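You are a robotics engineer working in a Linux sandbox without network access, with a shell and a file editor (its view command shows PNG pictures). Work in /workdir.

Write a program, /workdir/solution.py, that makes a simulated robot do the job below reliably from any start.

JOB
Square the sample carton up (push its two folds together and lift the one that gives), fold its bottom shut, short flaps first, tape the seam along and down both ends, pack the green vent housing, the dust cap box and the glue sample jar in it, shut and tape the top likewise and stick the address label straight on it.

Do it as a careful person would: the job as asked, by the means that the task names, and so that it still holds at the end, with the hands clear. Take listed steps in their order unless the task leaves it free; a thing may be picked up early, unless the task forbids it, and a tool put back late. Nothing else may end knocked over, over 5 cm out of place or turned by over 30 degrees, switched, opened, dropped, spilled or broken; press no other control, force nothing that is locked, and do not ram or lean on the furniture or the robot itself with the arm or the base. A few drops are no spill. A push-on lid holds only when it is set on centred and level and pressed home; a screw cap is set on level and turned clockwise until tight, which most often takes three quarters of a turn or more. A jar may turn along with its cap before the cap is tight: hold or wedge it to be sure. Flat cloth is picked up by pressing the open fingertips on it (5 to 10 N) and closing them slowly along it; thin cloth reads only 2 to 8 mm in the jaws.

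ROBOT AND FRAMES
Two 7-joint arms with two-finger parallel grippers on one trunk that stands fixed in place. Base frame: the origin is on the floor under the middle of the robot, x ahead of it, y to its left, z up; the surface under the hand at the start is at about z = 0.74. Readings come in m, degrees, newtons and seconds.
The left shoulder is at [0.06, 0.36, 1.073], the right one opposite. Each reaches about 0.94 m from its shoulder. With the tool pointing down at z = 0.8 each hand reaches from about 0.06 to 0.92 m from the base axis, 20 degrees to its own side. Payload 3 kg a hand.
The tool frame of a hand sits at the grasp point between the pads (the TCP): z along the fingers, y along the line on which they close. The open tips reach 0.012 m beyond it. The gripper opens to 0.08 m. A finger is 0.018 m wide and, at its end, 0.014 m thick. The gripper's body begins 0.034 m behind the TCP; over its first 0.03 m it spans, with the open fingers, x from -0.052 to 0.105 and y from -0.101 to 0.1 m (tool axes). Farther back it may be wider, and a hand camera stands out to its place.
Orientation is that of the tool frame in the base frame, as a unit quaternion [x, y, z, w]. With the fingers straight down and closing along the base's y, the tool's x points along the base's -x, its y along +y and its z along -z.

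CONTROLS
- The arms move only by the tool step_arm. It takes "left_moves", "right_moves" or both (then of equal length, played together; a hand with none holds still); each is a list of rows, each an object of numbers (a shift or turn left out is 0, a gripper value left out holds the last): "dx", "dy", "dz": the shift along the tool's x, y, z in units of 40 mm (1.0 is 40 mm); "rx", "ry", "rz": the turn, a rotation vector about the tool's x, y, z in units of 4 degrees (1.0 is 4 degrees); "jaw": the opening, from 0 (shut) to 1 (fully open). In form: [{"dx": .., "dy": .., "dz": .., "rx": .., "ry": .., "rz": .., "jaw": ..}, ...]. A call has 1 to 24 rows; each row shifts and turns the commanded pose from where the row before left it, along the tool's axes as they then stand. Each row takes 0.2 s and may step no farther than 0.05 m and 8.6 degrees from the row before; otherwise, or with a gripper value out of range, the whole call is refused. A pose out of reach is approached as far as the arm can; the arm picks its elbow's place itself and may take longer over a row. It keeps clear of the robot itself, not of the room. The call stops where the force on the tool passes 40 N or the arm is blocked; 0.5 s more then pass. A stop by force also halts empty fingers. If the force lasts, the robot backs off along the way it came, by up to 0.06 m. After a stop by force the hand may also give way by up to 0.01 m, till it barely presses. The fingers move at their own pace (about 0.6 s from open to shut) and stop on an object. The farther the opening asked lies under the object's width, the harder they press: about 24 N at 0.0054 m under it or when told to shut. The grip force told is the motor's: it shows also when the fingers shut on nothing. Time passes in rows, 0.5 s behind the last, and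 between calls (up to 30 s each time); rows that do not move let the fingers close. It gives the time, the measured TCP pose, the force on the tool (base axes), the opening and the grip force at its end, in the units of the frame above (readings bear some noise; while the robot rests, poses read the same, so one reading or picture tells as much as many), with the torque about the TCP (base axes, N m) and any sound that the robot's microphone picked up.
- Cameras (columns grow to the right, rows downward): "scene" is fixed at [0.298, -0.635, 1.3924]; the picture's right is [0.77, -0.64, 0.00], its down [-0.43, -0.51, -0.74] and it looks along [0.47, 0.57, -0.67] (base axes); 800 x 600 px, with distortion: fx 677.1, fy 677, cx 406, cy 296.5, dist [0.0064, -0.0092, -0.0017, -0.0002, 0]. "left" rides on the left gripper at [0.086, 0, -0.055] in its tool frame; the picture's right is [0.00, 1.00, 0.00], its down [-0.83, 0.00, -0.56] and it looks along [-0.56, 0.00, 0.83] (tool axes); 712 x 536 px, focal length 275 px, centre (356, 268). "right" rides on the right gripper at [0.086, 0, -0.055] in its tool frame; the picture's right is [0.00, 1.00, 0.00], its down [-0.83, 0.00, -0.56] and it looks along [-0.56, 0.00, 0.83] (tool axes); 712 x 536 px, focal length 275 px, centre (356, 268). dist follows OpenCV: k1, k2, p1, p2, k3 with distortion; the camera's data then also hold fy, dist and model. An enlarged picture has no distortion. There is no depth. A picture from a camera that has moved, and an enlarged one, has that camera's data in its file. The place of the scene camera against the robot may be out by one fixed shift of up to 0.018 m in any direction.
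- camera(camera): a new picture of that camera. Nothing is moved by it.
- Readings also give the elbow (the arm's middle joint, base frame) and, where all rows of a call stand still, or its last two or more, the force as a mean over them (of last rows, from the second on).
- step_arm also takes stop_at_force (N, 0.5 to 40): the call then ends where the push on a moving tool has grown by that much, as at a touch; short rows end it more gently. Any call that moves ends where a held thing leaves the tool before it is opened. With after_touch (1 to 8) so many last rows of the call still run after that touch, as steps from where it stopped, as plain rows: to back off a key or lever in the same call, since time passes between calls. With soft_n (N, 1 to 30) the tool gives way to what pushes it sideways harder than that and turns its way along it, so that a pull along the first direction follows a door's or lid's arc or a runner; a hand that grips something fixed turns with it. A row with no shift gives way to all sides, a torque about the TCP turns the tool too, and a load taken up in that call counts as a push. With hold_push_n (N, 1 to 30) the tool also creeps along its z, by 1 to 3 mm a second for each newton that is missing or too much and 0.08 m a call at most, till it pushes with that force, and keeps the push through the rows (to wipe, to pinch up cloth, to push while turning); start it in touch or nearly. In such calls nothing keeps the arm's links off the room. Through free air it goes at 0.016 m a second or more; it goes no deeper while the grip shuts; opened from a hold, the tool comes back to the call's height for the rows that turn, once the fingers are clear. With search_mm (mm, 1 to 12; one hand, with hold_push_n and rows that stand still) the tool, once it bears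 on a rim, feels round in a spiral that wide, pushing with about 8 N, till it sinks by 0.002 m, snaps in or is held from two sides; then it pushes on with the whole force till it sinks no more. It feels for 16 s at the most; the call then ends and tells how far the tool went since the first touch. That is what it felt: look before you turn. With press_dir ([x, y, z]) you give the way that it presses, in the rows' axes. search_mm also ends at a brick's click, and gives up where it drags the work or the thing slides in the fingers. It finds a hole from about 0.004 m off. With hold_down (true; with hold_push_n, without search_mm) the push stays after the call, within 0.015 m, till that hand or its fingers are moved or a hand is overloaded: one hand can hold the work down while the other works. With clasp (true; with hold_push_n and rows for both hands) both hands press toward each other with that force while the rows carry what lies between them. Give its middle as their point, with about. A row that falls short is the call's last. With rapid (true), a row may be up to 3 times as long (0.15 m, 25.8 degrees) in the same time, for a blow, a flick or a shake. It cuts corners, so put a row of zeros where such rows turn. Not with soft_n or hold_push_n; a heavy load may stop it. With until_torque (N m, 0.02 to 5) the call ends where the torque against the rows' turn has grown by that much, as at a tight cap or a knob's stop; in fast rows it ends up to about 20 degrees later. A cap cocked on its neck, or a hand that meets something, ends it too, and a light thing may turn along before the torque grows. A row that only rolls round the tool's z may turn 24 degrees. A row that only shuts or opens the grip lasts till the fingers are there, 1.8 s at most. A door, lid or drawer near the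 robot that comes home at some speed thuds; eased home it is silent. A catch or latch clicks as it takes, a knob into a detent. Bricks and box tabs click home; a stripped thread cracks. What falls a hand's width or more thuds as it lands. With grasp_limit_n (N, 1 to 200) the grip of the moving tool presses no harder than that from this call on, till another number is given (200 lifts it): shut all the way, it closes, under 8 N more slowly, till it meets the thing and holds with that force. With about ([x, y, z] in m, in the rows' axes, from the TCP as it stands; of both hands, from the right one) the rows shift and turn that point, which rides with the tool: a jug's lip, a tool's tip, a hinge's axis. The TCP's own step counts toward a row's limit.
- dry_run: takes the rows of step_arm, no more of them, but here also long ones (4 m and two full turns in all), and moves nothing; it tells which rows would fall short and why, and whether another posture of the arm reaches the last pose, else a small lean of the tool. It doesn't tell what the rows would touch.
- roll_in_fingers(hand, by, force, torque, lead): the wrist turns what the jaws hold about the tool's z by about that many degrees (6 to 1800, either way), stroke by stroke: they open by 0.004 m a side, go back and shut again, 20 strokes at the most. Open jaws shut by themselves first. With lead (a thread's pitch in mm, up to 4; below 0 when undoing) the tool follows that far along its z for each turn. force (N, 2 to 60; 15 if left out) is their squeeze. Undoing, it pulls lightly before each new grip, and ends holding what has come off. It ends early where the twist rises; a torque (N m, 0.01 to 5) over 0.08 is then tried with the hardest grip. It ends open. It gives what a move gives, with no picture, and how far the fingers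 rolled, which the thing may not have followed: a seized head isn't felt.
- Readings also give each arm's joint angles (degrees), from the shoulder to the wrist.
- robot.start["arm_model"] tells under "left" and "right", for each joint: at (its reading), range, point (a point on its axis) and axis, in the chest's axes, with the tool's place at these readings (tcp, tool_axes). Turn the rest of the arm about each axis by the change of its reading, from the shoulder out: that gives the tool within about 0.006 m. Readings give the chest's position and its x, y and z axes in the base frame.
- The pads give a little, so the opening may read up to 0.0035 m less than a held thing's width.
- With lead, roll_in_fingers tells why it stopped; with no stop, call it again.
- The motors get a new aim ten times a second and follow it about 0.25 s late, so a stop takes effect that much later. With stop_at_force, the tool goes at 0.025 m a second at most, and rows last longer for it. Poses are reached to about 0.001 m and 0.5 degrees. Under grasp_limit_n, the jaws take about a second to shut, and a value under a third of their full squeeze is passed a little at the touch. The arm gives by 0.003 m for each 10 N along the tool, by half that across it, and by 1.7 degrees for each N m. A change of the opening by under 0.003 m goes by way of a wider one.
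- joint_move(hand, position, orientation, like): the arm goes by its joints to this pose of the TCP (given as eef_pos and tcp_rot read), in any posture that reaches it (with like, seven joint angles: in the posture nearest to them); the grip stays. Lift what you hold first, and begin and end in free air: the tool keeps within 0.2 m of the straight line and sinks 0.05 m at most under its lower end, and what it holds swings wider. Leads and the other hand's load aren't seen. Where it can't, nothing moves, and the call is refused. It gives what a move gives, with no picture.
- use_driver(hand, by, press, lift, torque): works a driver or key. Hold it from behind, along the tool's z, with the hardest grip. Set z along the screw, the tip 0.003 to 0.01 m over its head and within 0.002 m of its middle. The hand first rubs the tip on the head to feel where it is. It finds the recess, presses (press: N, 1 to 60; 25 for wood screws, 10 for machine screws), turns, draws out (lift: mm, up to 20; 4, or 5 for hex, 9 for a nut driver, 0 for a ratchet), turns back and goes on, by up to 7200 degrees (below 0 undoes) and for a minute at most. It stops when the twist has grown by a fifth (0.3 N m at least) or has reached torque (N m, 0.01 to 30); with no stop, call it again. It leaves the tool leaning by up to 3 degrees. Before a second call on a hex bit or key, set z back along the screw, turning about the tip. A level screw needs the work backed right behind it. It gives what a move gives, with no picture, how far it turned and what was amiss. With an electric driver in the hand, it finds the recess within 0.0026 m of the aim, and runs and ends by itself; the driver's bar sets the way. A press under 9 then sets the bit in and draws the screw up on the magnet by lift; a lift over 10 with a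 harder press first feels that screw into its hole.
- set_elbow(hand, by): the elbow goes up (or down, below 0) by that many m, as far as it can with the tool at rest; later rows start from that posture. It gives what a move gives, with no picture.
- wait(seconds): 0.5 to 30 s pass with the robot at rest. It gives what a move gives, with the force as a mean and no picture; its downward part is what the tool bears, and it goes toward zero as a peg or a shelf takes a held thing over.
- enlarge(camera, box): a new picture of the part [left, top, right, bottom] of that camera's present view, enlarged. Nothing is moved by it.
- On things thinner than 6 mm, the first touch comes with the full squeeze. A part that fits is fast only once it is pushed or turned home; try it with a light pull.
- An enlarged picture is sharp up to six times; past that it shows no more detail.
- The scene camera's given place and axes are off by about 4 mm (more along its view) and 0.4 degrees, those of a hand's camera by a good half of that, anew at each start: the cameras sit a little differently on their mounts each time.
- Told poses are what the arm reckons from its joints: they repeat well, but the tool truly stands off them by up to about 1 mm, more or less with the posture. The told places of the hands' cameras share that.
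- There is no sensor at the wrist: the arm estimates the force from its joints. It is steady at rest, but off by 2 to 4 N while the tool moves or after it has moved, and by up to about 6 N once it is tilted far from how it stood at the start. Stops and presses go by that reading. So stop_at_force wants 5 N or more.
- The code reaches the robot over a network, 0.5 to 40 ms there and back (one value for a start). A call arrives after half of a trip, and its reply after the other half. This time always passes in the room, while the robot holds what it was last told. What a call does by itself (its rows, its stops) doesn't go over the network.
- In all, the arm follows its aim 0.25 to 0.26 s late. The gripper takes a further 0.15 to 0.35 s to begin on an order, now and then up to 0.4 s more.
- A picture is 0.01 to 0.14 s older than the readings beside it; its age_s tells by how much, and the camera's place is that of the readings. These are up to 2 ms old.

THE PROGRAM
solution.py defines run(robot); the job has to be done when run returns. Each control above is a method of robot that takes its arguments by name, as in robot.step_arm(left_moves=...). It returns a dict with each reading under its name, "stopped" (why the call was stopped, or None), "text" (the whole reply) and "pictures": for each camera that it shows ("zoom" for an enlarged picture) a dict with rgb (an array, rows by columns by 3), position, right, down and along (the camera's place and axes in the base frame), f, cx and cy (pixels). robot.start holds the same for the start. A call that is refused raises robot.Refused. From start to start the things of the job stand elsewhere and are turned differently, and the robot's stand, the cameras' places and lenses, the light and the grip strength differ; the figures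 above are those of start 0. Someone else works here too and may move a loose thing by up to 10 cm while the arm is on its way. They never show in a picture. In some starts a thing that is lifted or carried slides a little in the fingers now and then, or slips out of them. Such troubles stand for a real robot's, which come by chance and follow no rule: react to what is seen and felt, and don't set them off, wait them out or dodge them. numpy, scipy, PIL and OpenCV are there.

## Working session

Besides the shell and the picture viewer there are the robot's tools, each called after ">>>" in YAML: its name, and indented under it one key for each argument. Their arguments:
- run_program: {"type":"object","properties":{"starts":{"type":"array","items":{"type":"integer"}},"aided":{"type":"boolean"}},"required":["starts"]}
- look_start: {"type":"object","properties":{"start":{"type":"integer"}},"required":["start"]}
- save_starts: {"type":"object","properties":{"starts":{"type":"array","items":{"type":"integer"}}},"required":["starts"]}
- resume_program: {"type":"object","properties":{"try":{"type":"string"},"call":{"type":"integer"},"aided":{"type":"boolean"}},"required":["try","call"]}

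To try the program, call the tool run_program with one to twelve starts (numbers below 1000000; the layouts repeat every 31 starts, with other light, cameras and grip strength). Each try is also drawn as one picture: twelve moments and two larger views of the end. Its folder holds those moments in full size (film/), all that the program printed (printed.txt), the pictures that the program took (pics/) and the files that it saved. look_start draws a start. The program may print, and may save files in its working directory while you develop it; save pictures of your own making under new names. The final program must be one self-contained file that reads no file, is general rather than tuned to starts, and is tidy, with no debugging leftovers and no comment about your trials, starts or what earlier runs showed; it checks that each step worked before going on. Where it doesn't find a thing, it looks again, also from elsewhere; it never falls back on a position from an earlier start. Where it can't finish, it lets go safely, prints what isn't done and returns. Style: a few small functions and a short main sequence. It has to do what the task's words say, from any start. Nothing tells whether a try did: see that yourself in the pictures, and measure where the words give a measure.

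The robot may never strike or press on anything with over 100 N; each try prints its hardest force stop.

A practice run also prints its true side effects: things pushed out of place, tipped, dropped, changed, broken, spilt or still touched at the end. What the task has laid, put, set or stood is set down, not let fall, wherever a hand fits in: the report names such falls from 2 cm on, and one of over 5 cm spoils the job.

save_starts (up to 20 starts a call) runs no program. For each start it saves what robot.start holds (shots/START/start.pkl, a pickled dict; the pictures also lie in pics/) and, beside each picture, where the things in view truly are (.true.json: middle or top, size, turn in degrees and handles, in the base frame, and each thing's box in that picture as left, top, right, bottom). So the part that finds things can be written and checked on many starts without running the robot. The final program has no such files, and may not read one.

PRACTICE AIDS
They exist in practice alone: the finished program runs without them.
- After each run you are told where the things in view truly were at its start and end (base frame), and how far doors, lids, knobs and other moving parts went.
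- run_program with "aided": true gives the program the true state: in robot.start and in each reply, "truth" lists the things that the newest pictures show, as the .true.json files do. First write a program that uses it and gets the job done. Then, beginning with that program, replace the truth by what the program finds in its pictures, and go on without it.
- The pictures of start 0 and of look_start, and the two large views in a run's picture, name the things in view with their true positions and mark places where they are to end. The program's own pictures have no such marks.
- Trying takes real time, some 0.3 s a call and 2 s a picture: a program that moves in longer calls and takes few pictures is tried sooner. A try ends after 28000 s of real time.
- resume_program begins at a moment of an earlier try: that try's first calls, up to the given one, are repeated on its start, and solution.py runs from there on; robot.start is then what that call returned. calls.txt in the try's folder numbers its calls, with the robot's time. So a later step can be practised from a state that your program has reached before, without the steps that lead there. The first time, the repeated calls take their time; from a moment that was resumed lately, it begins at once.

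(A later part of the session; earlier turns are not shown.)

```bash
cd /workdir && wc -l src/*.py && cat src/a_base.py
```

```text
  277 src/a_base.py
  297 src/b_see.py
  687 src/c_job.py
 1261 total
"""Sets the sample carton up, packs it, tapes it and labels it.

Poses are 4x4 matrices in the base frame; lengths are in metres and angles in degrees.
A thing's pose lies on the table under its middle.
"""
from contextlib import suppress
from itertools import product

import cv2
import numpy as np
from scipy import ndimage
from scipy.spatial.transform import Rotation


# Geometry

def sin(angle):
    return np.sin(np.radians(angle))


def cos(angle):
    return np.cos(np.radians(angle))


def wrap(angle, period=360):
    return (angle + period / 2) % period - period / 2


def at(x=0.0, y=0.0, z=0.0):
    pose = np.eye(4)
    pose[:3, 3] = x, y, z
    return pose


def turn(vector):
    pose = np.eye(4)
    pose[:3, :3] = cv2.Rodrigues(np.radians(vector))[0]
    return pose


def rx(angle):
    return turn([angle, 0, 0])


def ry(angle):
    return turn([0, angle, 0])


def rz(angle):
    return turn([0, 0, angle])


def relative(origin, pose):
    return np.linalg.inv(origin) @ pose


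def transform(pose, points):
    return np.asarray(points) @ pose[:3, :3].T + pose[:3, 3]


def bearing(vector):
    return np.degrees(np.arctan2(vector[1], vector[0]))


def heading(pose):
    """The turn of a pose about the vertical, whatever its tilt."""
    return bearing([pose[0, 0] + pose[1, 1], pose[1, 0] - pose[0, 1]])


def difference(start, end):
    """The shift and the rotation vector from one pose to another, in the axes of the first."""
    step = relative(start, end)
    return step[:3, 3], Rotation.from_matrix(step[:3, :3]).as_rotvec(degrees=True)


def near(one, other, distance, angle):
    shift, spin = difference(one, other)
    return np.linalg.norm(shift) <= distance and np.linalg.norm(spin) <= angle


def blend(start, end, part):
    shift, spin = difference(start, end)
    return start @ at(*shift * part) @ turn(spin * part)


def sweep(first, last, step=5):
    return np.linspace(first, last, int(np.ceil(abs(last - first) / step)) + 1)


def lattice(low, high, step=0.012):
    return np.array(list(product(*(sweep(a, b, step) for a, b in zip(low, high)))))


def clearance(points, boxes):
    """The least distance from the points to boxes given as (pose, size); below zero inside one."""
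    least = 1.0
    for pose, size in boxes:
        beyond = abs(transform(np.linalg.inv(pose), points)) - np.multiply(size, (0.5, 0.5, 1))
        least = min(least, (np.linalg.norm(np.maximum(beyond, 0), axis=1) + np.minimum(beyond.max(1), 0)).min())
    return least


# The robot, the bench and the things of the job

TABLE = 0.74
DOWN = ry(180)
TIP = 0.012
OPEN = 0.08
CAMERA = (0.086, 0.0, -0.055)
ABOVE_ALL = TABLE + 0.30

HALF_LENGTH, HALF_WIDTH, WALL, FLAP = 0.12, 0.08, 0.10, 0.08
RIM_INVERTED, RIM_UPRIGHT = 0.178, 0.099
LONG_CREASE, LID = 0.004, 0.006
UPRIGHT, FLARED, SHUT = 0, -51, 90
TAPE, FAR_TAIL, NEAR_TAIL = 0.048, 0.045, 0.042
WORK = at(0.645, -0.16, TABLE) @ rz(70)

HOUSING, BOX, JAR = "vent housing", "dust cap box", "glue jar"
FLAT, CARTON, GUN, LABEL, NEIGHBOUR = "flat carton", "carton", "tape gun", "label", "next workplace"
GOODS = {HOUSING: (0.11, 0.054, 0.03), BOX: (0.09, 0.05, 0.036), JAR: (0.047, 0.047, 0.045)}
GRIP_POINT = {HOUSING: (0, 0, 0.026), BOX: (-0.033, 0, 0.031), JAR: (0, 0, 0.042)}
GUN_LEAN = 11
GUN_GRIP = at(-0.076, -0.025, 0.031) @ ry(-GUN_LEAN) @ DOWN
FEEDER_HEIGHT = 0.075


class Failed(Exception):
    """A step did not have the result that it should have."""


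def require(condition, complaint):
    if not condition:
        raise Failed(complaint)


# Moving

class Hand:
    """One arm; side is 1 for the left and -1 for the right."""

    def __init__(self, arms, name, side):
        self.arms, self.name, self.side = arms, name, side
        self.shoulder = np.array([0.06, 0.36 * side, 1.073])
        self.aim, self.camera, self.gain = self.pose(), CAMERA, 1.0

    def read(self, what):
        return self.arms.reply[f"{self.name}_{what}"]

    def pose(self):
        return at(*self.read("eef_pos")) @ turn(Rotation.from_quat(self.read("tcp_rot")).as_rotvec(degrees=True))

    def lag(self):
        """How far something holds the hand off its aim."""
        return self.pose()[:3, 3] - self.aim[:3, 3]

    def winding(self, pose):
        """How far the wrist is turned from the middle of its range at this pose."""
        return wrap(heading(pose @ DOWN) - bearing(pose[:3, 3] - self.shoulder) + 45 * self.side)

    def reach_to_spare(self, pose):
        x, y, z = transform(np.linalg.inv(pose), self.shoulder)
        return 0.712 - np.hypot(np.hypot(x, y) - 0.088, z + 0.207)

    def within_reach(self, pose):
        """The pose, drawn toward the shoulder if the arm would be stretched there."""
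        while self.reach_to_spare(pose) < 0.01:
            pose = at(*(self.shoulder - pose[:3, 3])[:2] / 150) @ pose
        return pose

    def route(self, goal, height):
        """Up, across and down, with the wrist turning the way that its range allows."""
        start, end = (at(z=max(0, height - pose[2, 3])) @ pose for pose in (self.aim, goal))
        first, last = self.winding(start), self.winding(end)
        middle = blend(start, end, 0.5)
        if abs(last - first) > 120:
            middle = at(*middle[:3, 3]) @ rz(heading(start @ DOWN) + (last - first) / 2) @ DOWN
        return [*map(self.within_reach, (start, middle, end)), goal]

    def move(self, *poses, **options):
        return self.arms.play({self: poses}, **options)

    def travel(self, goal, height=ABOVE_ALL, **options):
        self.move(*self.route(goal, height), **options)
        self.settle()

    def lower_to(self, pose):
        """Comes straight down to a pose; tells whether it got there without a touch."""
        above = at(z=(self.aim - pose)[2, 3] * 0.8) @ pose
        return not self.move(above, pose, step=0.005, hold=1, stop_at_force=10) or near(self.aim, pose, 0.004, 3)

    def settle(self):
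        """In free air: counts the next move from where the hand really is."""
        self.aim = self.pose()

    def grip(self, width):
        self.move(self.aim, jaw=width)
        return self.read("opening")

    def park(self):
        self.travel(at(0.52, 0.54 * self.side - 0.02, 1.06) @ rz(-45 * self.side) @ DOWN)

    def rows(self, poses, jaw):
        rows = []
        for pose in poses:
            shift, spin = difference(self.aim, pose)
            row = dict(zip(("dx", "dy", "dz", "rx", "ry", "rz"), np.r_[shift / 0.04, spin / 4].round(6).tolist()))
            rows.append(row if jaw is None else {**row, "jaw": min(1.0, float(jaw) / OPEN)})
            self.aim = pose
        return rows

    def look(self):
        return View(self.arms.robot.camera(camera=self.name)["pictures"][self.name], self)


class Arms:
    """Both arms, with the robot's latest reply and the sounds that it has heard."""

    def __init__(self, robot):
        self.robot, self.reply, self.heard = robot, robot.start, ""
        self.hands = self.left, self.right = Hand(self, "left", 1), Hand(self, "right", -1)

    def other(self, hand):
        return self.right if hand is self.left else self.left

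    def play(self, paths, jaw=None, step=0.045, hold=0, **options):
        """Takes the hands through their poses together; tells whether a touch ended the move."""
        current, track = [hand.aim for hand in paths], []
        for goals in zip(*paths.values()):
            gaps = [difference(a, b) for a, b in zip(current, goals)]
            count = int(max(max(np.linalg.norm(s) / step, np.linalg.norm(r) / 8) for s, r in gaps) + 0.999)
            track += [[blend(a, b, (i + 1) / count) for a, b in zip(current, goals)] for i in range(count)]
            current = goals
        track += [current] * max(hold, not track)
        for i in range(0, len(track), 24):
            moves = {f"{hand.name}_moves": hand.rows(poses, jaw) for hand, poses in zip(paths, zip(*track[i:i + 24]))}
            self.reply = self.robot.step_arm(**moves, **options)
            text, stopped = self.reply["text"], self.reply["stopped"]
            self.heard += "".join(line for line in text.splitlines() if line.startswith("heard"))
            if stopped or "out of reach" in text:
                for hand in paths:
                    hand.settle()
                require(stopped and "as was asked" in stopped, stopped or "a pose is out of reach")
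                return True
        return False

    def both(self, pose_of, *stations, **options):
        """Moves both hands through pose_of(side, *station) for each station."""
        return self.play({hand: [pose_of(hand.side, *s) for s in stations] for hand in self.hands}, **options)

    def travel(self, pose_of, station, height=ABOVE_ALL, **options):
        """Takes both hands to a station; they keep apart while they turn."""
        left, right = (hand.route(pose_of(hand.side, *station), height) for hand in self.hands)

        def apart(route, other):
            gaps = [a[:2, 3] - b[:2, 3] for a, b in zip(route[:3], other)]
            wide = [at(*gap * max(0, 0.155 / np.linalg.norm(gap) - 0.5)) @ pose for gap, pose in zip(gaps, route)]
            return route[:1] + wide + route[2:]

        self.play({self.left: apart(left, right), self.right: apart(right, left)}, **options)
        for hand in self.hands:
            hand.settle()

    def wait(self, seconds):
        self.reply = self.robot.wait(seconds=seconds)


def abreast(side, tilt, edge=0.009):
    """Both fingertips side by side along x, one of their edges at the origin; the hand leans toward side * y."""
    return rx(-side * tilt) @ rz(-side * 90) @ DOWN @ at(edge, 0, -TIP)


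def viewpoint(target, towards, distance, slant=20):
    """The hand pose whose camera sees the target from a distance, slant degrees off the vertical."""
    return at(*target) @ rz(towards) @ ry(-slant) @ at(z=distance) @ ry(20) @ DOWN @ at(*np.negative(CAMERA))
```

```bash
cd /workdir && sed -n 1,420p src/c_job.py
```

```text
# Handling the goods

HAND_OUTLINE = np.vstack([
    lattice((-0.009, 0.04, TIP), (0.009, 0.054, TIP)), lattice((-0.009, -0.054, TIP), (0.009, -0.04, TIP)),
    lattice((-0.01, 0.064, -0.025), (0.01, 0.064, -0.025)), lattice((-0.01, -0.064, -0.025), (0.01, -0.064, -0.025)),
    lattice((-0.021, -0.102, -0.06), (0.021, 0.102, -0.034), 0.026),
    lattice((-0.052, -0.015, -0.078), (-0.052, 0.015, -0.042), 0.018),
    lattice((0.072, -0.017, -0.043), (0.107, 0.017, -0.043), 0.018), lattice((-0.04, -0.04, -0.15), (0.04, 0.04, -0.11), 0.04)])
PACK_TILT = 30
ANY_TILT = (0, -12, -24, 15, 30)
PACKED = {HOUSING: (-0.01, 0.03, 0.04, 24), BOX: (-0.009, -0.006, 0.035, 0), JAR: (-0.05, 0.006, 0.046, 0)}
OPEN_CARTON = [(WORK, (0.28, 0.25, 0.15))]
BENCH_FRONT = 0.545


def obstacles(bench, without=()):
    boxes = [(bench[name], size) for name, size in GOODS.items() if name in bench and name not in without]
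    return boxes + OPEN_CARTON * (CARTON in bench) + [
        (bench[LABEL] @ at(0.026), (0.118, 0.12, FEEDER_HEIGHT)), (bench[LABEL], (0.114, 0.076, FEEDER_HEIGHT)),
        (bench[GUN], (0.108, 0.108, 0.055)), (bench[GUN] @ at(-0.036, -0.03), (0.31, 0.045, 0.048)),
        (bench[NEIGHBOUR] @ at(y=0.295), (0.6, 0.4, 0.04))]


def grasp(name, spin, tilt):
    return rz(spin) @ at(*GRIP_POINT[name]) @ ry(tilt) @ DOWN


def margin(hand, pose, boxes):
    """The lesser of the room and the reach that the open hand has to spare at a pose."""
    spare = min(hand.reach_to_spare(pose), (150 - abs(hand.winding(pose))) / 1000, 0.02)
    return spare if spare < 0 else min(spare, clearance(transform(pose, HAND_OUTLINE), boxes))


def best_grasp(hands, bench, name, tilts):
    """The margin, the hand and the pose (relative to the good) of the best grasp."""
    boxes, options = obstacles(bench, [name]), []
    for hand, spin, tilt in product(hands, range(0, 360, 15 if name == JAR else 180), tilts):
        hold = grasp(name, spin, tilt)
        room = margin(hand, bench[name] @ hold, boxes)
        effort = abs(tilt) / 4000 + abs(hand.winding(bench[name] @ hold)) / 50000 - 0.012 * hand.side
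        options.append((min(room, 10 * room - 0.045) - effort, room, hand, hold))
    return max(options, key=lambda option: option[0])[1:]


def footprint(pose, name):
    length, width, _ = GOODS[name]
    return transform(pose, lattice((-length / 2, -width / 2, 0), (length / 2, width / 2, 0), 0.028))


def support(bench, outline):
    """How far a good is from tipping over an edge of the wooden top."""
    return min(outline[:, 0].min() - BENCH_FRONT, bench[NEIGHBOUR][1, 3] - 0.018 - outline[:, 1].mean())


def free_spot(arms, bench, name, hand, hold, border):
    """A place with room round it, left of the border if the hand reaches so far, from which the good can be packed."""
    earlier = [other for other in list(GOODS)[:list(GOODS).index(name)] if other in bench]
    boxes, boxes_later, options = obstacles(bench, [name]), obstacles(bench, [name, *earlier]) + OPEN_CARTON, []
    keep_free = [transform(bench[other] @ best_grasp([arms.left], bench, other, [PACK_TILT])[2], HAND_OUTLINE) for other in earlier]
    for x, y, spin in product(sweep(0.58, 0.82, 0.024), sweep(0.0, min(0.384, bench[NEIGHBOUR][1, 3] - 0.028), 0.024), range(0, 360, 30)):
        spot = at(x, y, TABLE) @ rz(spin)
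        outline = footprint(spot, name)
        room = min(clearance(outline, boxes) * 0.7, 2 * support(bench, outline), margin(hand, spot @ hold, boxes))
        if room > 0:
            packing = min([max(margin(arms.left, spot @ grasp(name, way, PACK_TILT), boxes_later) for way in (0, 180))]
                          + [clearance(points, [(spot, GOODS[name])]) for points in keep_free])
            room = min(room, max(packing, 0.004), np.interp(outline[:, 1].min() - border, [-0.2, 0, 0.008], [0, 0.002, 0.016]))
        effort = np.linalg.norm(spot[:2, 3] - (0.6, 0.3)) / 100 + abs(hand.winding(spot @ hold)) / 1e5
        options.append((min(room, 10 * room - 0.04) - effort, spot))
    return max(options, key=lambda option: option[0])[1]


def approach(bench, name, hand, hold, rises=(0.085, 0.03)):
    """Comes down over a thing, looking at each rise; tells whether it has stayed where it was."""
    height = ABOVE_ALL
    for rise in rises:
        hand.travel(hand.within_reach(at(z=rise) @ bench[name] @ hold), height, jaw=OPEN)
        here, height = hand.aim, TABLE
        if not (near(bench[name], find(bench, name, hand), 0.012, 6) and near(here, hand.aim, 0.001, 1)):
            return False
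    return True


def slide_free(arms, bench, name):
    """Draws a hemmed-in good into the open, with the shut fingertips pressed on its top."""
    def press(spin):
        return at(z=GOODS[name][2] + TIP - 0.003) @ rz(spin) @ DOWN

    def room_after(shift):
        outline = footprint(shift @ bench[name], name)
        return min(clearance(outline, boxes), 3 * support(bench, outline))

    boxes = obstacles(bench, [name])
    hand, spin = max(product(arms.hands, range(0, 360, 30)), key=lambda option: margin(option[0], bench[name] @ press(option[1]), boxes))
    arms.other(hand).park()
    if approach(bench, name, hand, press(spin), [0.07]):
        top = bench[name] @ press(spin)
        shift = max((at(0.05 * cos(way), 0.05 * sin(way)) for way in range(60, 301, 15)), key=room_after)
        hand.move(at(z=0.02) @ top, jaw=0, hold=3)
        hand.move(top, shift @ top, at(z=0.01) @ shift @ top, step=0.005)
        hand.move(at(z=0.07) @ hand.aim, jaw=OPEN, hold=2)
        bench[name] = shift @ bench[name]
        find(bench, name, hand)


def pick_up(arms, bench, name, hands, tilts):
    """Takes hold of a good; gives the hand and its pose relative to the good."""
    for _ in range(6):
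        room, hand, hold = best_grasp(hands, bench, name, tilts)
        require(room > 0, f"no room to grasp the {name}")
        arms.other(hand).park()
        if approach(bench, name, hand, hold) and hand.lower_to(bench[name] @ hold):
            if 0.04 < hand.grip(0) < 0.056:
                return hand, hold
            hand.grip(OPEN)
    raise Failed(f"could not grasp the {name}")


def require_held(hand, name):
    require(hand.read("opening") > 0.012, f"the {name} has slipped out of the fingers")


def set_aside(arms, bench, name, border):
    for _ in range(3):
        if best_grasp(arms.hands, bench, name, ANY_TILT)[0] < 0.004:
            slide_free(arms, bench, name)
    hand, hold = pick_up(arms, bench, name, arms.hands, ANY_TILT)
    spot = free_spot(arms, bench, name, hand, hold, border)
    hand.travel(at(z=0.015) @ spot @ hold, TABLE + GRIP_POINT[name][2] + 0.095, step=0.025)
    require_held(hand, name)
    hand.move(spot @ hold, step=0.004, stop_at_force=8)
    hand.grip(OPEN)
    hand.move(at(z=0.085) @ hand.aim)
    bench[name] = spot
    find(bench, name, hand)


def clear_work_area(arms, bench):
    """Moves the goods that lie where the carton and the hands will be."""
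    for _ in range(9):
        border = max(0.06, squaring_place(bench)[1, 3] + 0.27)
        in_the_way = [name for name in GOODS if footprint(bench[name], name)[:, 1].min() < border - 0.005]
        if not in_the_way:
            return
        name = max(in_the_way, key=lambda n: min(best_grasp(arms.hands, bench, n, (0, -12))[0], 0.01) + bench[n][1, 3] / 100)
        attempt(set_aside, arms, bench, name, border)
    raise Failed("the goods are still in the way")


def inside(x, y, z, lean=0):
    """A grasp point in the open carton: the tilt lifts the camera over one wall, the lean lets the hand near an end."""
    return WORK @ at(x, y, z) @ rx(lean) @ ry(PACK_TILT) @ DOWN


def make_room(hand):
    """Lowers the shut fingers beside the housing and opens them, which slides it toward the carton's end."""
    hand.move(inside(-0.018, -0.011, 0.085), jaw=0, hold=3)
    require(not hand.move(inside(-0.018, -0.011, 0.027), step=0.005, stop_at_force=6), "there is no room beside the housing")
    for width in sweep(0.016, OPEN, 0.016):
        require(hand.grip(width) > width - 0.004, "the housing does not slide")


def put_in(arms, bench, name):
    x, y, z, lean = PACKED[name]
    for other in [name, *GOODS, name]:
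        if other in bench and best_grasp([arms.left], bench, name, [PACK_TILT])[0] < 0.004:
            set_aside(arms, bench, other, 0.08)
    hand, _ = pick_up(arms, bench, name, [arms.left], [PACK_TILT])
    hand.travel(inside(x, 0, 0.24), TABLE + 0.24, step=0.03)
    require_held(hand, name)
    hand.move(inside(x, 0, 0.12), inside(x, y, z + 0.04, lean), inside(x, y, z + 0.015, lean), step=0.02)
    hand.move(inside(x, y, z, lean), step=0.004, stop_at_force=8)
    hand.grip(0.066)
    hand.move(inside(x, y, 0.085, lean), step=0.015)
    if name == HOUSING:
        make_room(hand)
    hand.move(inside(x, 0, 0.11), inside(x, 0, 0.24), step=0.025)


def pack(arms, bench):
    flare(arms)
    for name in GOODS:
        attempt(put_in, arms, bench, name, done=lambda: is_packed(arms.left, name))
        del bench[name]
    attempt(bring_to_work, arms, bench, RIM_UPRIGHT, FLARED)


# Squaring the carton up; the flat carton's pose lies under its lowest wall, with +y toward that wall's fold

AGAINST_STOP = at(0, 0.007)


def squaring_place(bench):
    """Where the flat carton and the hands at its folds keep clear of the feeder and the gun."""
    area = np.vstack([lattice((-0.13, -0.28, 0), (0.13, 0.12, 0), 0.02), lattice((-0.103, -0.32, 0), (0.103, 0.17, 0), 0.02),
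                      lattice((-0.017, -0.42, 0.03), (0.017, -0.34, 0.03), 0.02), lattice((-0.13, 0.12, 0.07), (0.13, 0.19, 0.07), 0.02)])
    boxes = obstacles(bench, GOODS)
    places = [at(x, y, TABLE) for x, y in product((0.645, 0.635, 0.625, 0.615), sweep(-0.25, -0.09, 0.005))]
    return max(places, key=lambda place: min(clearance(transform(place, area), boxes), 0.02)
               - np.linalg.norm(place[:2, 3] - (0.66, -0.22)) / 20)


def drag_into_place(arms, bench):
    hand, place = arms.right, squaring_place(bench)

    def over(flat, z):
        return flat @ at(0, -0.11, z + TIP) @ DOWN

    for _ in range(7):
        hand.travel(viewpoint(transform(bench[FLAT], (0, -0.08, 0)), 0, 0.33), jaw=OPEN)
        flat = find(bench, FLAT, hand)
        if near(flat, place, 0.01, 2.5):
            return
        hand.travel(over(flat, 0.022), TABLE + 0.15)
        hand.move(over(flat, 0.007), step=0.004, hold=1)
        hand.move(*(over(blend(flat, place, part), 0.007) for part in sweep(0, 1, 0.06)), step=0.01, hold=1)
        bench[FLAT] = place
    raise Failed("the flat carton does not slide into place")


def at_fold(side, flat, angle, push, lift=0.0):
    """The fingertips' edges on the folds' creases when the end walls stand at an angle.

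    The left hand is the stop; push is how far the right hand aims into its fold.
    """
    if side > 0:
        tilt = np.interp(angle, [20, 65], [10, 34])
        z = 0.018 * sin(tilt) + np.interp(angle, [4, 10, 30], [-0.0005, 0.0012, 0.003])
        return flat @ at(0, HALF_LENGTH + 0.003 * sin(angle), z + lift) @ abreast(1, tilt)
    y, z = push - HALF_LENGTH - 2 * HALF_WIDTH * cos(angle), 0.003 + 2 * HALF_WIDTH * sin(angle)
    return flat @ at(0, y, z + lift) @ abreast(-1, np.interp(angle, [10, 60], [20, 0]))


def break_open(arms, flat):
    """Pushes the two folds together and lifts the one that gives."""
    def arc(first, last, push=0.018):
        return [(flat, a, np.interp(a, [8, 25, 50, 90], [push, 0.011, 0.007, 0.005]))
                for a in sweep(first, last, 2 if last < 30 else 4)]

    arms.travel(at_fold, (flat, 2, -0.022, 0.02), TABLE + 0.15, jaw=0.05)
    for push in (0.018, 0.022, 0.026):
        arms.both(at_fold, (flat, 2, -0.022), (flat, 2, 0.008), (flat, 4, push), step=0.004, hold=2)
        arms.both(at_fold, *arc(6, 28, push), hold=1)
        if arms.left.lag()[1] - arms.right.lag()[1] < 0.015:
            arms.both(at_fold, *arc(32, 84), hold=10)
            arms.both(at_fold, *arc(80, 32))
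            arms.right.move(at_fold(-1, flat, 24, -0.02), at_fold(-1, flat, 24, -0.02, 0.1), step=0.015)
            return
        arms.both(at_fold, *arc(28, 2, 0.004))
    raise Failed("the folds do not give")


def overbend(arms, flat):
    """Takes the end walls well past upright, so that they spring back to about square."""
    def corner(angle, inset, rise):
        return flat @ at(0, inset - HALF_LENGTH - 2 * HALF_WIDTH * cos(angle), rise + 2 * HALF_WIDTH * sin(angle))

    def hook(side, angle, push):
        if side > 0:
            return at_fold(side, flat, angle, push)
        tilt = np.interp(angle, [60, 86], [14, 8])
        return corner(angle, push + 0.001 - 0.003 * sin(angle), -0.004) @ rx(tilt) @ DOWN @ at(0, OPEN / 2, -TIP)

    def on_top(angle, rise):
        return corner(angle, 0.078, rise) @ rx(4) @ DOWN @ at(0, -OPEN / 2, -TIP)

    arms.right.travel(hook(-1, 18, -0.014), TABLE + 0.17, jaw=OPEN)
    arms.both(hook, *((a, np.interp(a, [18, 30, 90], [0, 0.006, 0.004])) for a in sweep(18, 86, 4)))
    arms.right.move(on_top(86, 0.001), step=0.003, hold=2)
    require(arms.right.lag()[2] > 0.002, "the walls have not come up")
    arms.left.move(at(0, 0.02, 0.04) @ arms.left.aim, flat @ at(0, 0.16, 0.15) @ abreast(1, 20), flat @ at(0, 0.32, 0.2) @ abreast(1, 20))
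    arms.right.move(*(on_top(a, 0.001) for a in sweep(88, 128, 3)))
    arms.wait(8)
    arms.right.move(*(on_top(a, np.interp(a, [68, 100], [0.014, 0.004])) for a in sweep(124, 68, 4)))


def upend(arms, flat):
    """Clasps the lying tube by its end walls, which squares it, and stands it up with its bottom flaps on top."""
    tube = flat @ at(0, -0.019)

    def clasp(side, z, half, roll=-45):
        return tube @ at(z=z) @ ry(roll) @ at(0, side * half) @ abreast(side, 48)

    arms.travel(clasp, (0.17, 0.19), TABLE + 0.22, jaw=0.04)
    arms.both(clasp, (0.081, 0.155), step=0.02)
    arms.both(clasp, (0.081, 0.118), step=0.005, hold=1)
    require(arms.left.lag()[1] - arms.right.lag()[1] > 0.005, "the carton is not between the hands")
    arms.both(clasp, *((0.166, 0.118, roll) for roll in sweep(-45, 45)), step=0.02)
    arms.both(clasp, (0.132, 0.118, 45), (0.132, 0.15, 45), step=0.008)
    arms.both(clasp, (0.22, 0.18, 30))
    return tube


def open_up(arms, bench):
    arms.left.park()
    drag_into_place(arms, bench)
    break_open(arms, bench[FLAT] @ AGAINST_STOP)
    overbend(arms, bench[FLAT] @ AGAINST_STOP)


def square_up(arms, bench):
    attempt(open_up, arms, bench)
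    bench[CARTON] = upend(arms, bench[FLAT] @ AGAINST_STOP)
    attempt(bring_to_work, arms, bench, RIM_INVERTED)


# Folding; the standing carton's +y runs along the seam toward the left hand, and rim is its short creases' height


def bring_to_work(arms, bench, rim, flap=UPRIGHT):
    """Carries the open carton to the work place by its two short flaps."""
    def pinch(side, carton, rise):
        return carton @ at(0, side * (HALF_LENGTH + 0.0015), rim + rise) @ rx(-side * 8) @ at(z=0.062) @ DOWN @ rz(90 + 90 * side)

    for _ in range(3):
        start = find_carton(arms, bench, rim, flap)
        arms.travel(pinch, (start, 0.05), jaw=0.06)
        arms.both(pinch, (start, 0), step=0.02)
        arms.both(pinch, (start, 0), jaw=0)
        held = all(hand.read("opening") > 0.001 for hand in arms.hands)
        if held:
            arms.both(pinch, *((blend(start, WORK, part), 0.005) for part in sweep(0, 1, 0.06)), (WORK, 0), hold=2)
            held = all(hand.read("opening") > 0.001 for hand in arms.hands)
        bench[CARTON] = WORK if held else start
        arms.play({hand: [hand.aim] for hand in arms.hands}, jaw=0.04)
        arms.play({hand: [at(z=0.05) @ hand.aim] for hand in arms.hands})
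        if held:
            return
    raise Failed("could not carry the carton by its flaps")


def on_flap(side, crease, half, angle, radius, tilt, pad=False):
    """The inner fingertip on a flap that is bent inward by an angle, the hand leaning outward."""
    y = half - radius * sin(angle) + 0.003 * cos(angle) * (not pad)
    z = radius * cos(angle) + 0.003 * sin(angle) * (not pad)
    finger = OPEN / 2 + np.interp(angle + tilt, [80, 110], [0.014, 0]) * (not pad)
    return crease @ at(0, side * y, z) @ rx(-side * tilt) @ DOWN @ at(0, side * finger, -TIP)


def fold_short_flaps(arms, carton, rim):
    """Bends them far into the carton and holds them there, so that they spring back to level."""
    def outside(side, y, z):
        return carton @ at(0, side * y, rim + z) @ DOWN @ rz(90 + 90 * side)

    def push(side, angle):
        radius, tilt = np.interp(angle, [0, 70, 100], [0.045, 0.038, 0.028]), np.interp(angle, [10, 80, 120], [0, 10, 5])
        return on_flap(side, carton @ at(z=rim), HALF_LENGTH, angle, radius, tilt) @ rz(90 + 90 * side)

    arms.travel(outside, (0.148, 0.112), TABLE + rim + 0.112, jaw=0, hold=2)
    arms.both(outside, (0.148, 0.072), (0.178, 0.057))
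    arms.both(outside, (0.178, 0.057), jaw=OPEN)
    arms.both(push, *zip(sweep(0, 158, 6)))
    arms.wait(9)
    arms.both(push, *zip(sweep(150, 60, 10)))
    arms.both(outside, (0.148, 0.112))
    require(all(short_flap_angle(hand, carton @ at(z=rim)) > 77 for hand in arms.hands), "the short flaps do not stay down")


def fold_long_flaps(arms, carton, rim):
    def push(side, angle, rise=0.0):
        radius, tilt = np.interp(angle, [-72, -50, 0, 90], [0.08, 0.066, 0.05, 0.038]), np.interp(angle, [-48, 0, 60], [33, 10, 22])
        return on_flap(side, carton @ at(z=rim + LONG_CREASE + rise) @ rz(-90), HALF_WIDTH, angle, radius, tilt)

    first = -72 if rim == RIM_UPRIGHT else -24
    arms.travel(push, (first, 0.07), TABLE + rim + 0.12, jaw=OPEN)
    arms.both(push, *zip(sweep(first, 88, 6)), step=0.025)
    arms.wait(5)
    arms.both(push, *zip(sweep(80, 20, 10)), (20, 0.06))


def fold_shut(arms, bench, rim):
    attempt(fold_short_flaps, arms, bench[CARTON], rim)
    fold_long_flaps(arms, bench[CARTON], rim)


def flare(arms):
    """Bends the long top flaps outward to let a hand in."""
    def pull(side, angle, rise=0.0):
        crease = WORK @ at(z=RIM_UPRIGHT + LONG_CREASE + rise) @ rz(-90)
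        return on_flap(side, crease, HALF_WIDTH, angle, 0.06, np.interp(angle, [-60, 0], [0, 12]), pad=True)

    arms.travel(pull, (12, 0.05), TABLE + 0.23, jaw=OPEN)
    arms.both(pull, *zip(sweep(12, -88, 6)), step=0.02)
    arms.wait(7)
    arms.both(pull, *zip(sweep(-80, -20, 10)), (-20, 0.06))


def turn_over(arms, bench):
    """Clasps the carton by its long walls and rolls it end over end onto its taped bottom."""
    carton = find_carton(arms, bench, RIM_INVERTED, SHUT)

    def clasp(side, z, half, tilt, roll=0):
        edge = 0.009 * np.clip((90 - tilt) / 10, -1, 1)
        return carton @ at(0, 0.018, z) @ rz(-90) @ ry(roll) @ at(0, side * half, edge) @ abreast(side, tilt, edge)

    arms.travel(clasp, (0.26, 0.15, 20), jaw=0.06)
    arms.both(clasp, (0.19, 0.12, 70), (0.108, 0.1, 75))
    arms.both(clasp, (0.108, 0.077, 75), step=0.005, hold=1)
    require((arms.left.lag() - arms.right.lag()) @ carton[:3, 0] > 0.004, "the carton is not between the hands")
    arms.both(clasp, *((0.2, 0.077, 90, roll) for roll in sweep(0, 180, 6)), (0.12, 0.077, 118, 180), (0.09, 0.077, 118, 180), step=0.02)
    arms.both(clasp, (0.075, 0.077, 118, 180), step=0.005, hold=1)
    arms.both(clasp, (0.08, 0.1, 118, 180), step=0.008)
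    arms.both(clasp, (0.24, 0.11, 110, 180), *((0.24, 0.12, 90, roll) for roll in sweep(180, 0, 45)), (0.26, 0.14, 20))
    bench[CARTON] = carton @ at(0, 0.036)
    attempt(bring_to_work, arms, bench, RIM_UPRIGHT)


# Taping

GUN_HOME = "place of the tape gun"
GUN_WAYPOINT = at(0.65, -0.52, 1.0) @ DOWN
CREEP = 0.0004  # how far the gun sinks in the fingers for each degree that it is twisted in them


class Roller:
    """The roller of the gun in the right hand; its places are y (along the seam) and z from the middle of the lid."""

    def __init__(self, hand, lid):
        self.hand, self.lid, self.length = hand, lid, 0.1805
```

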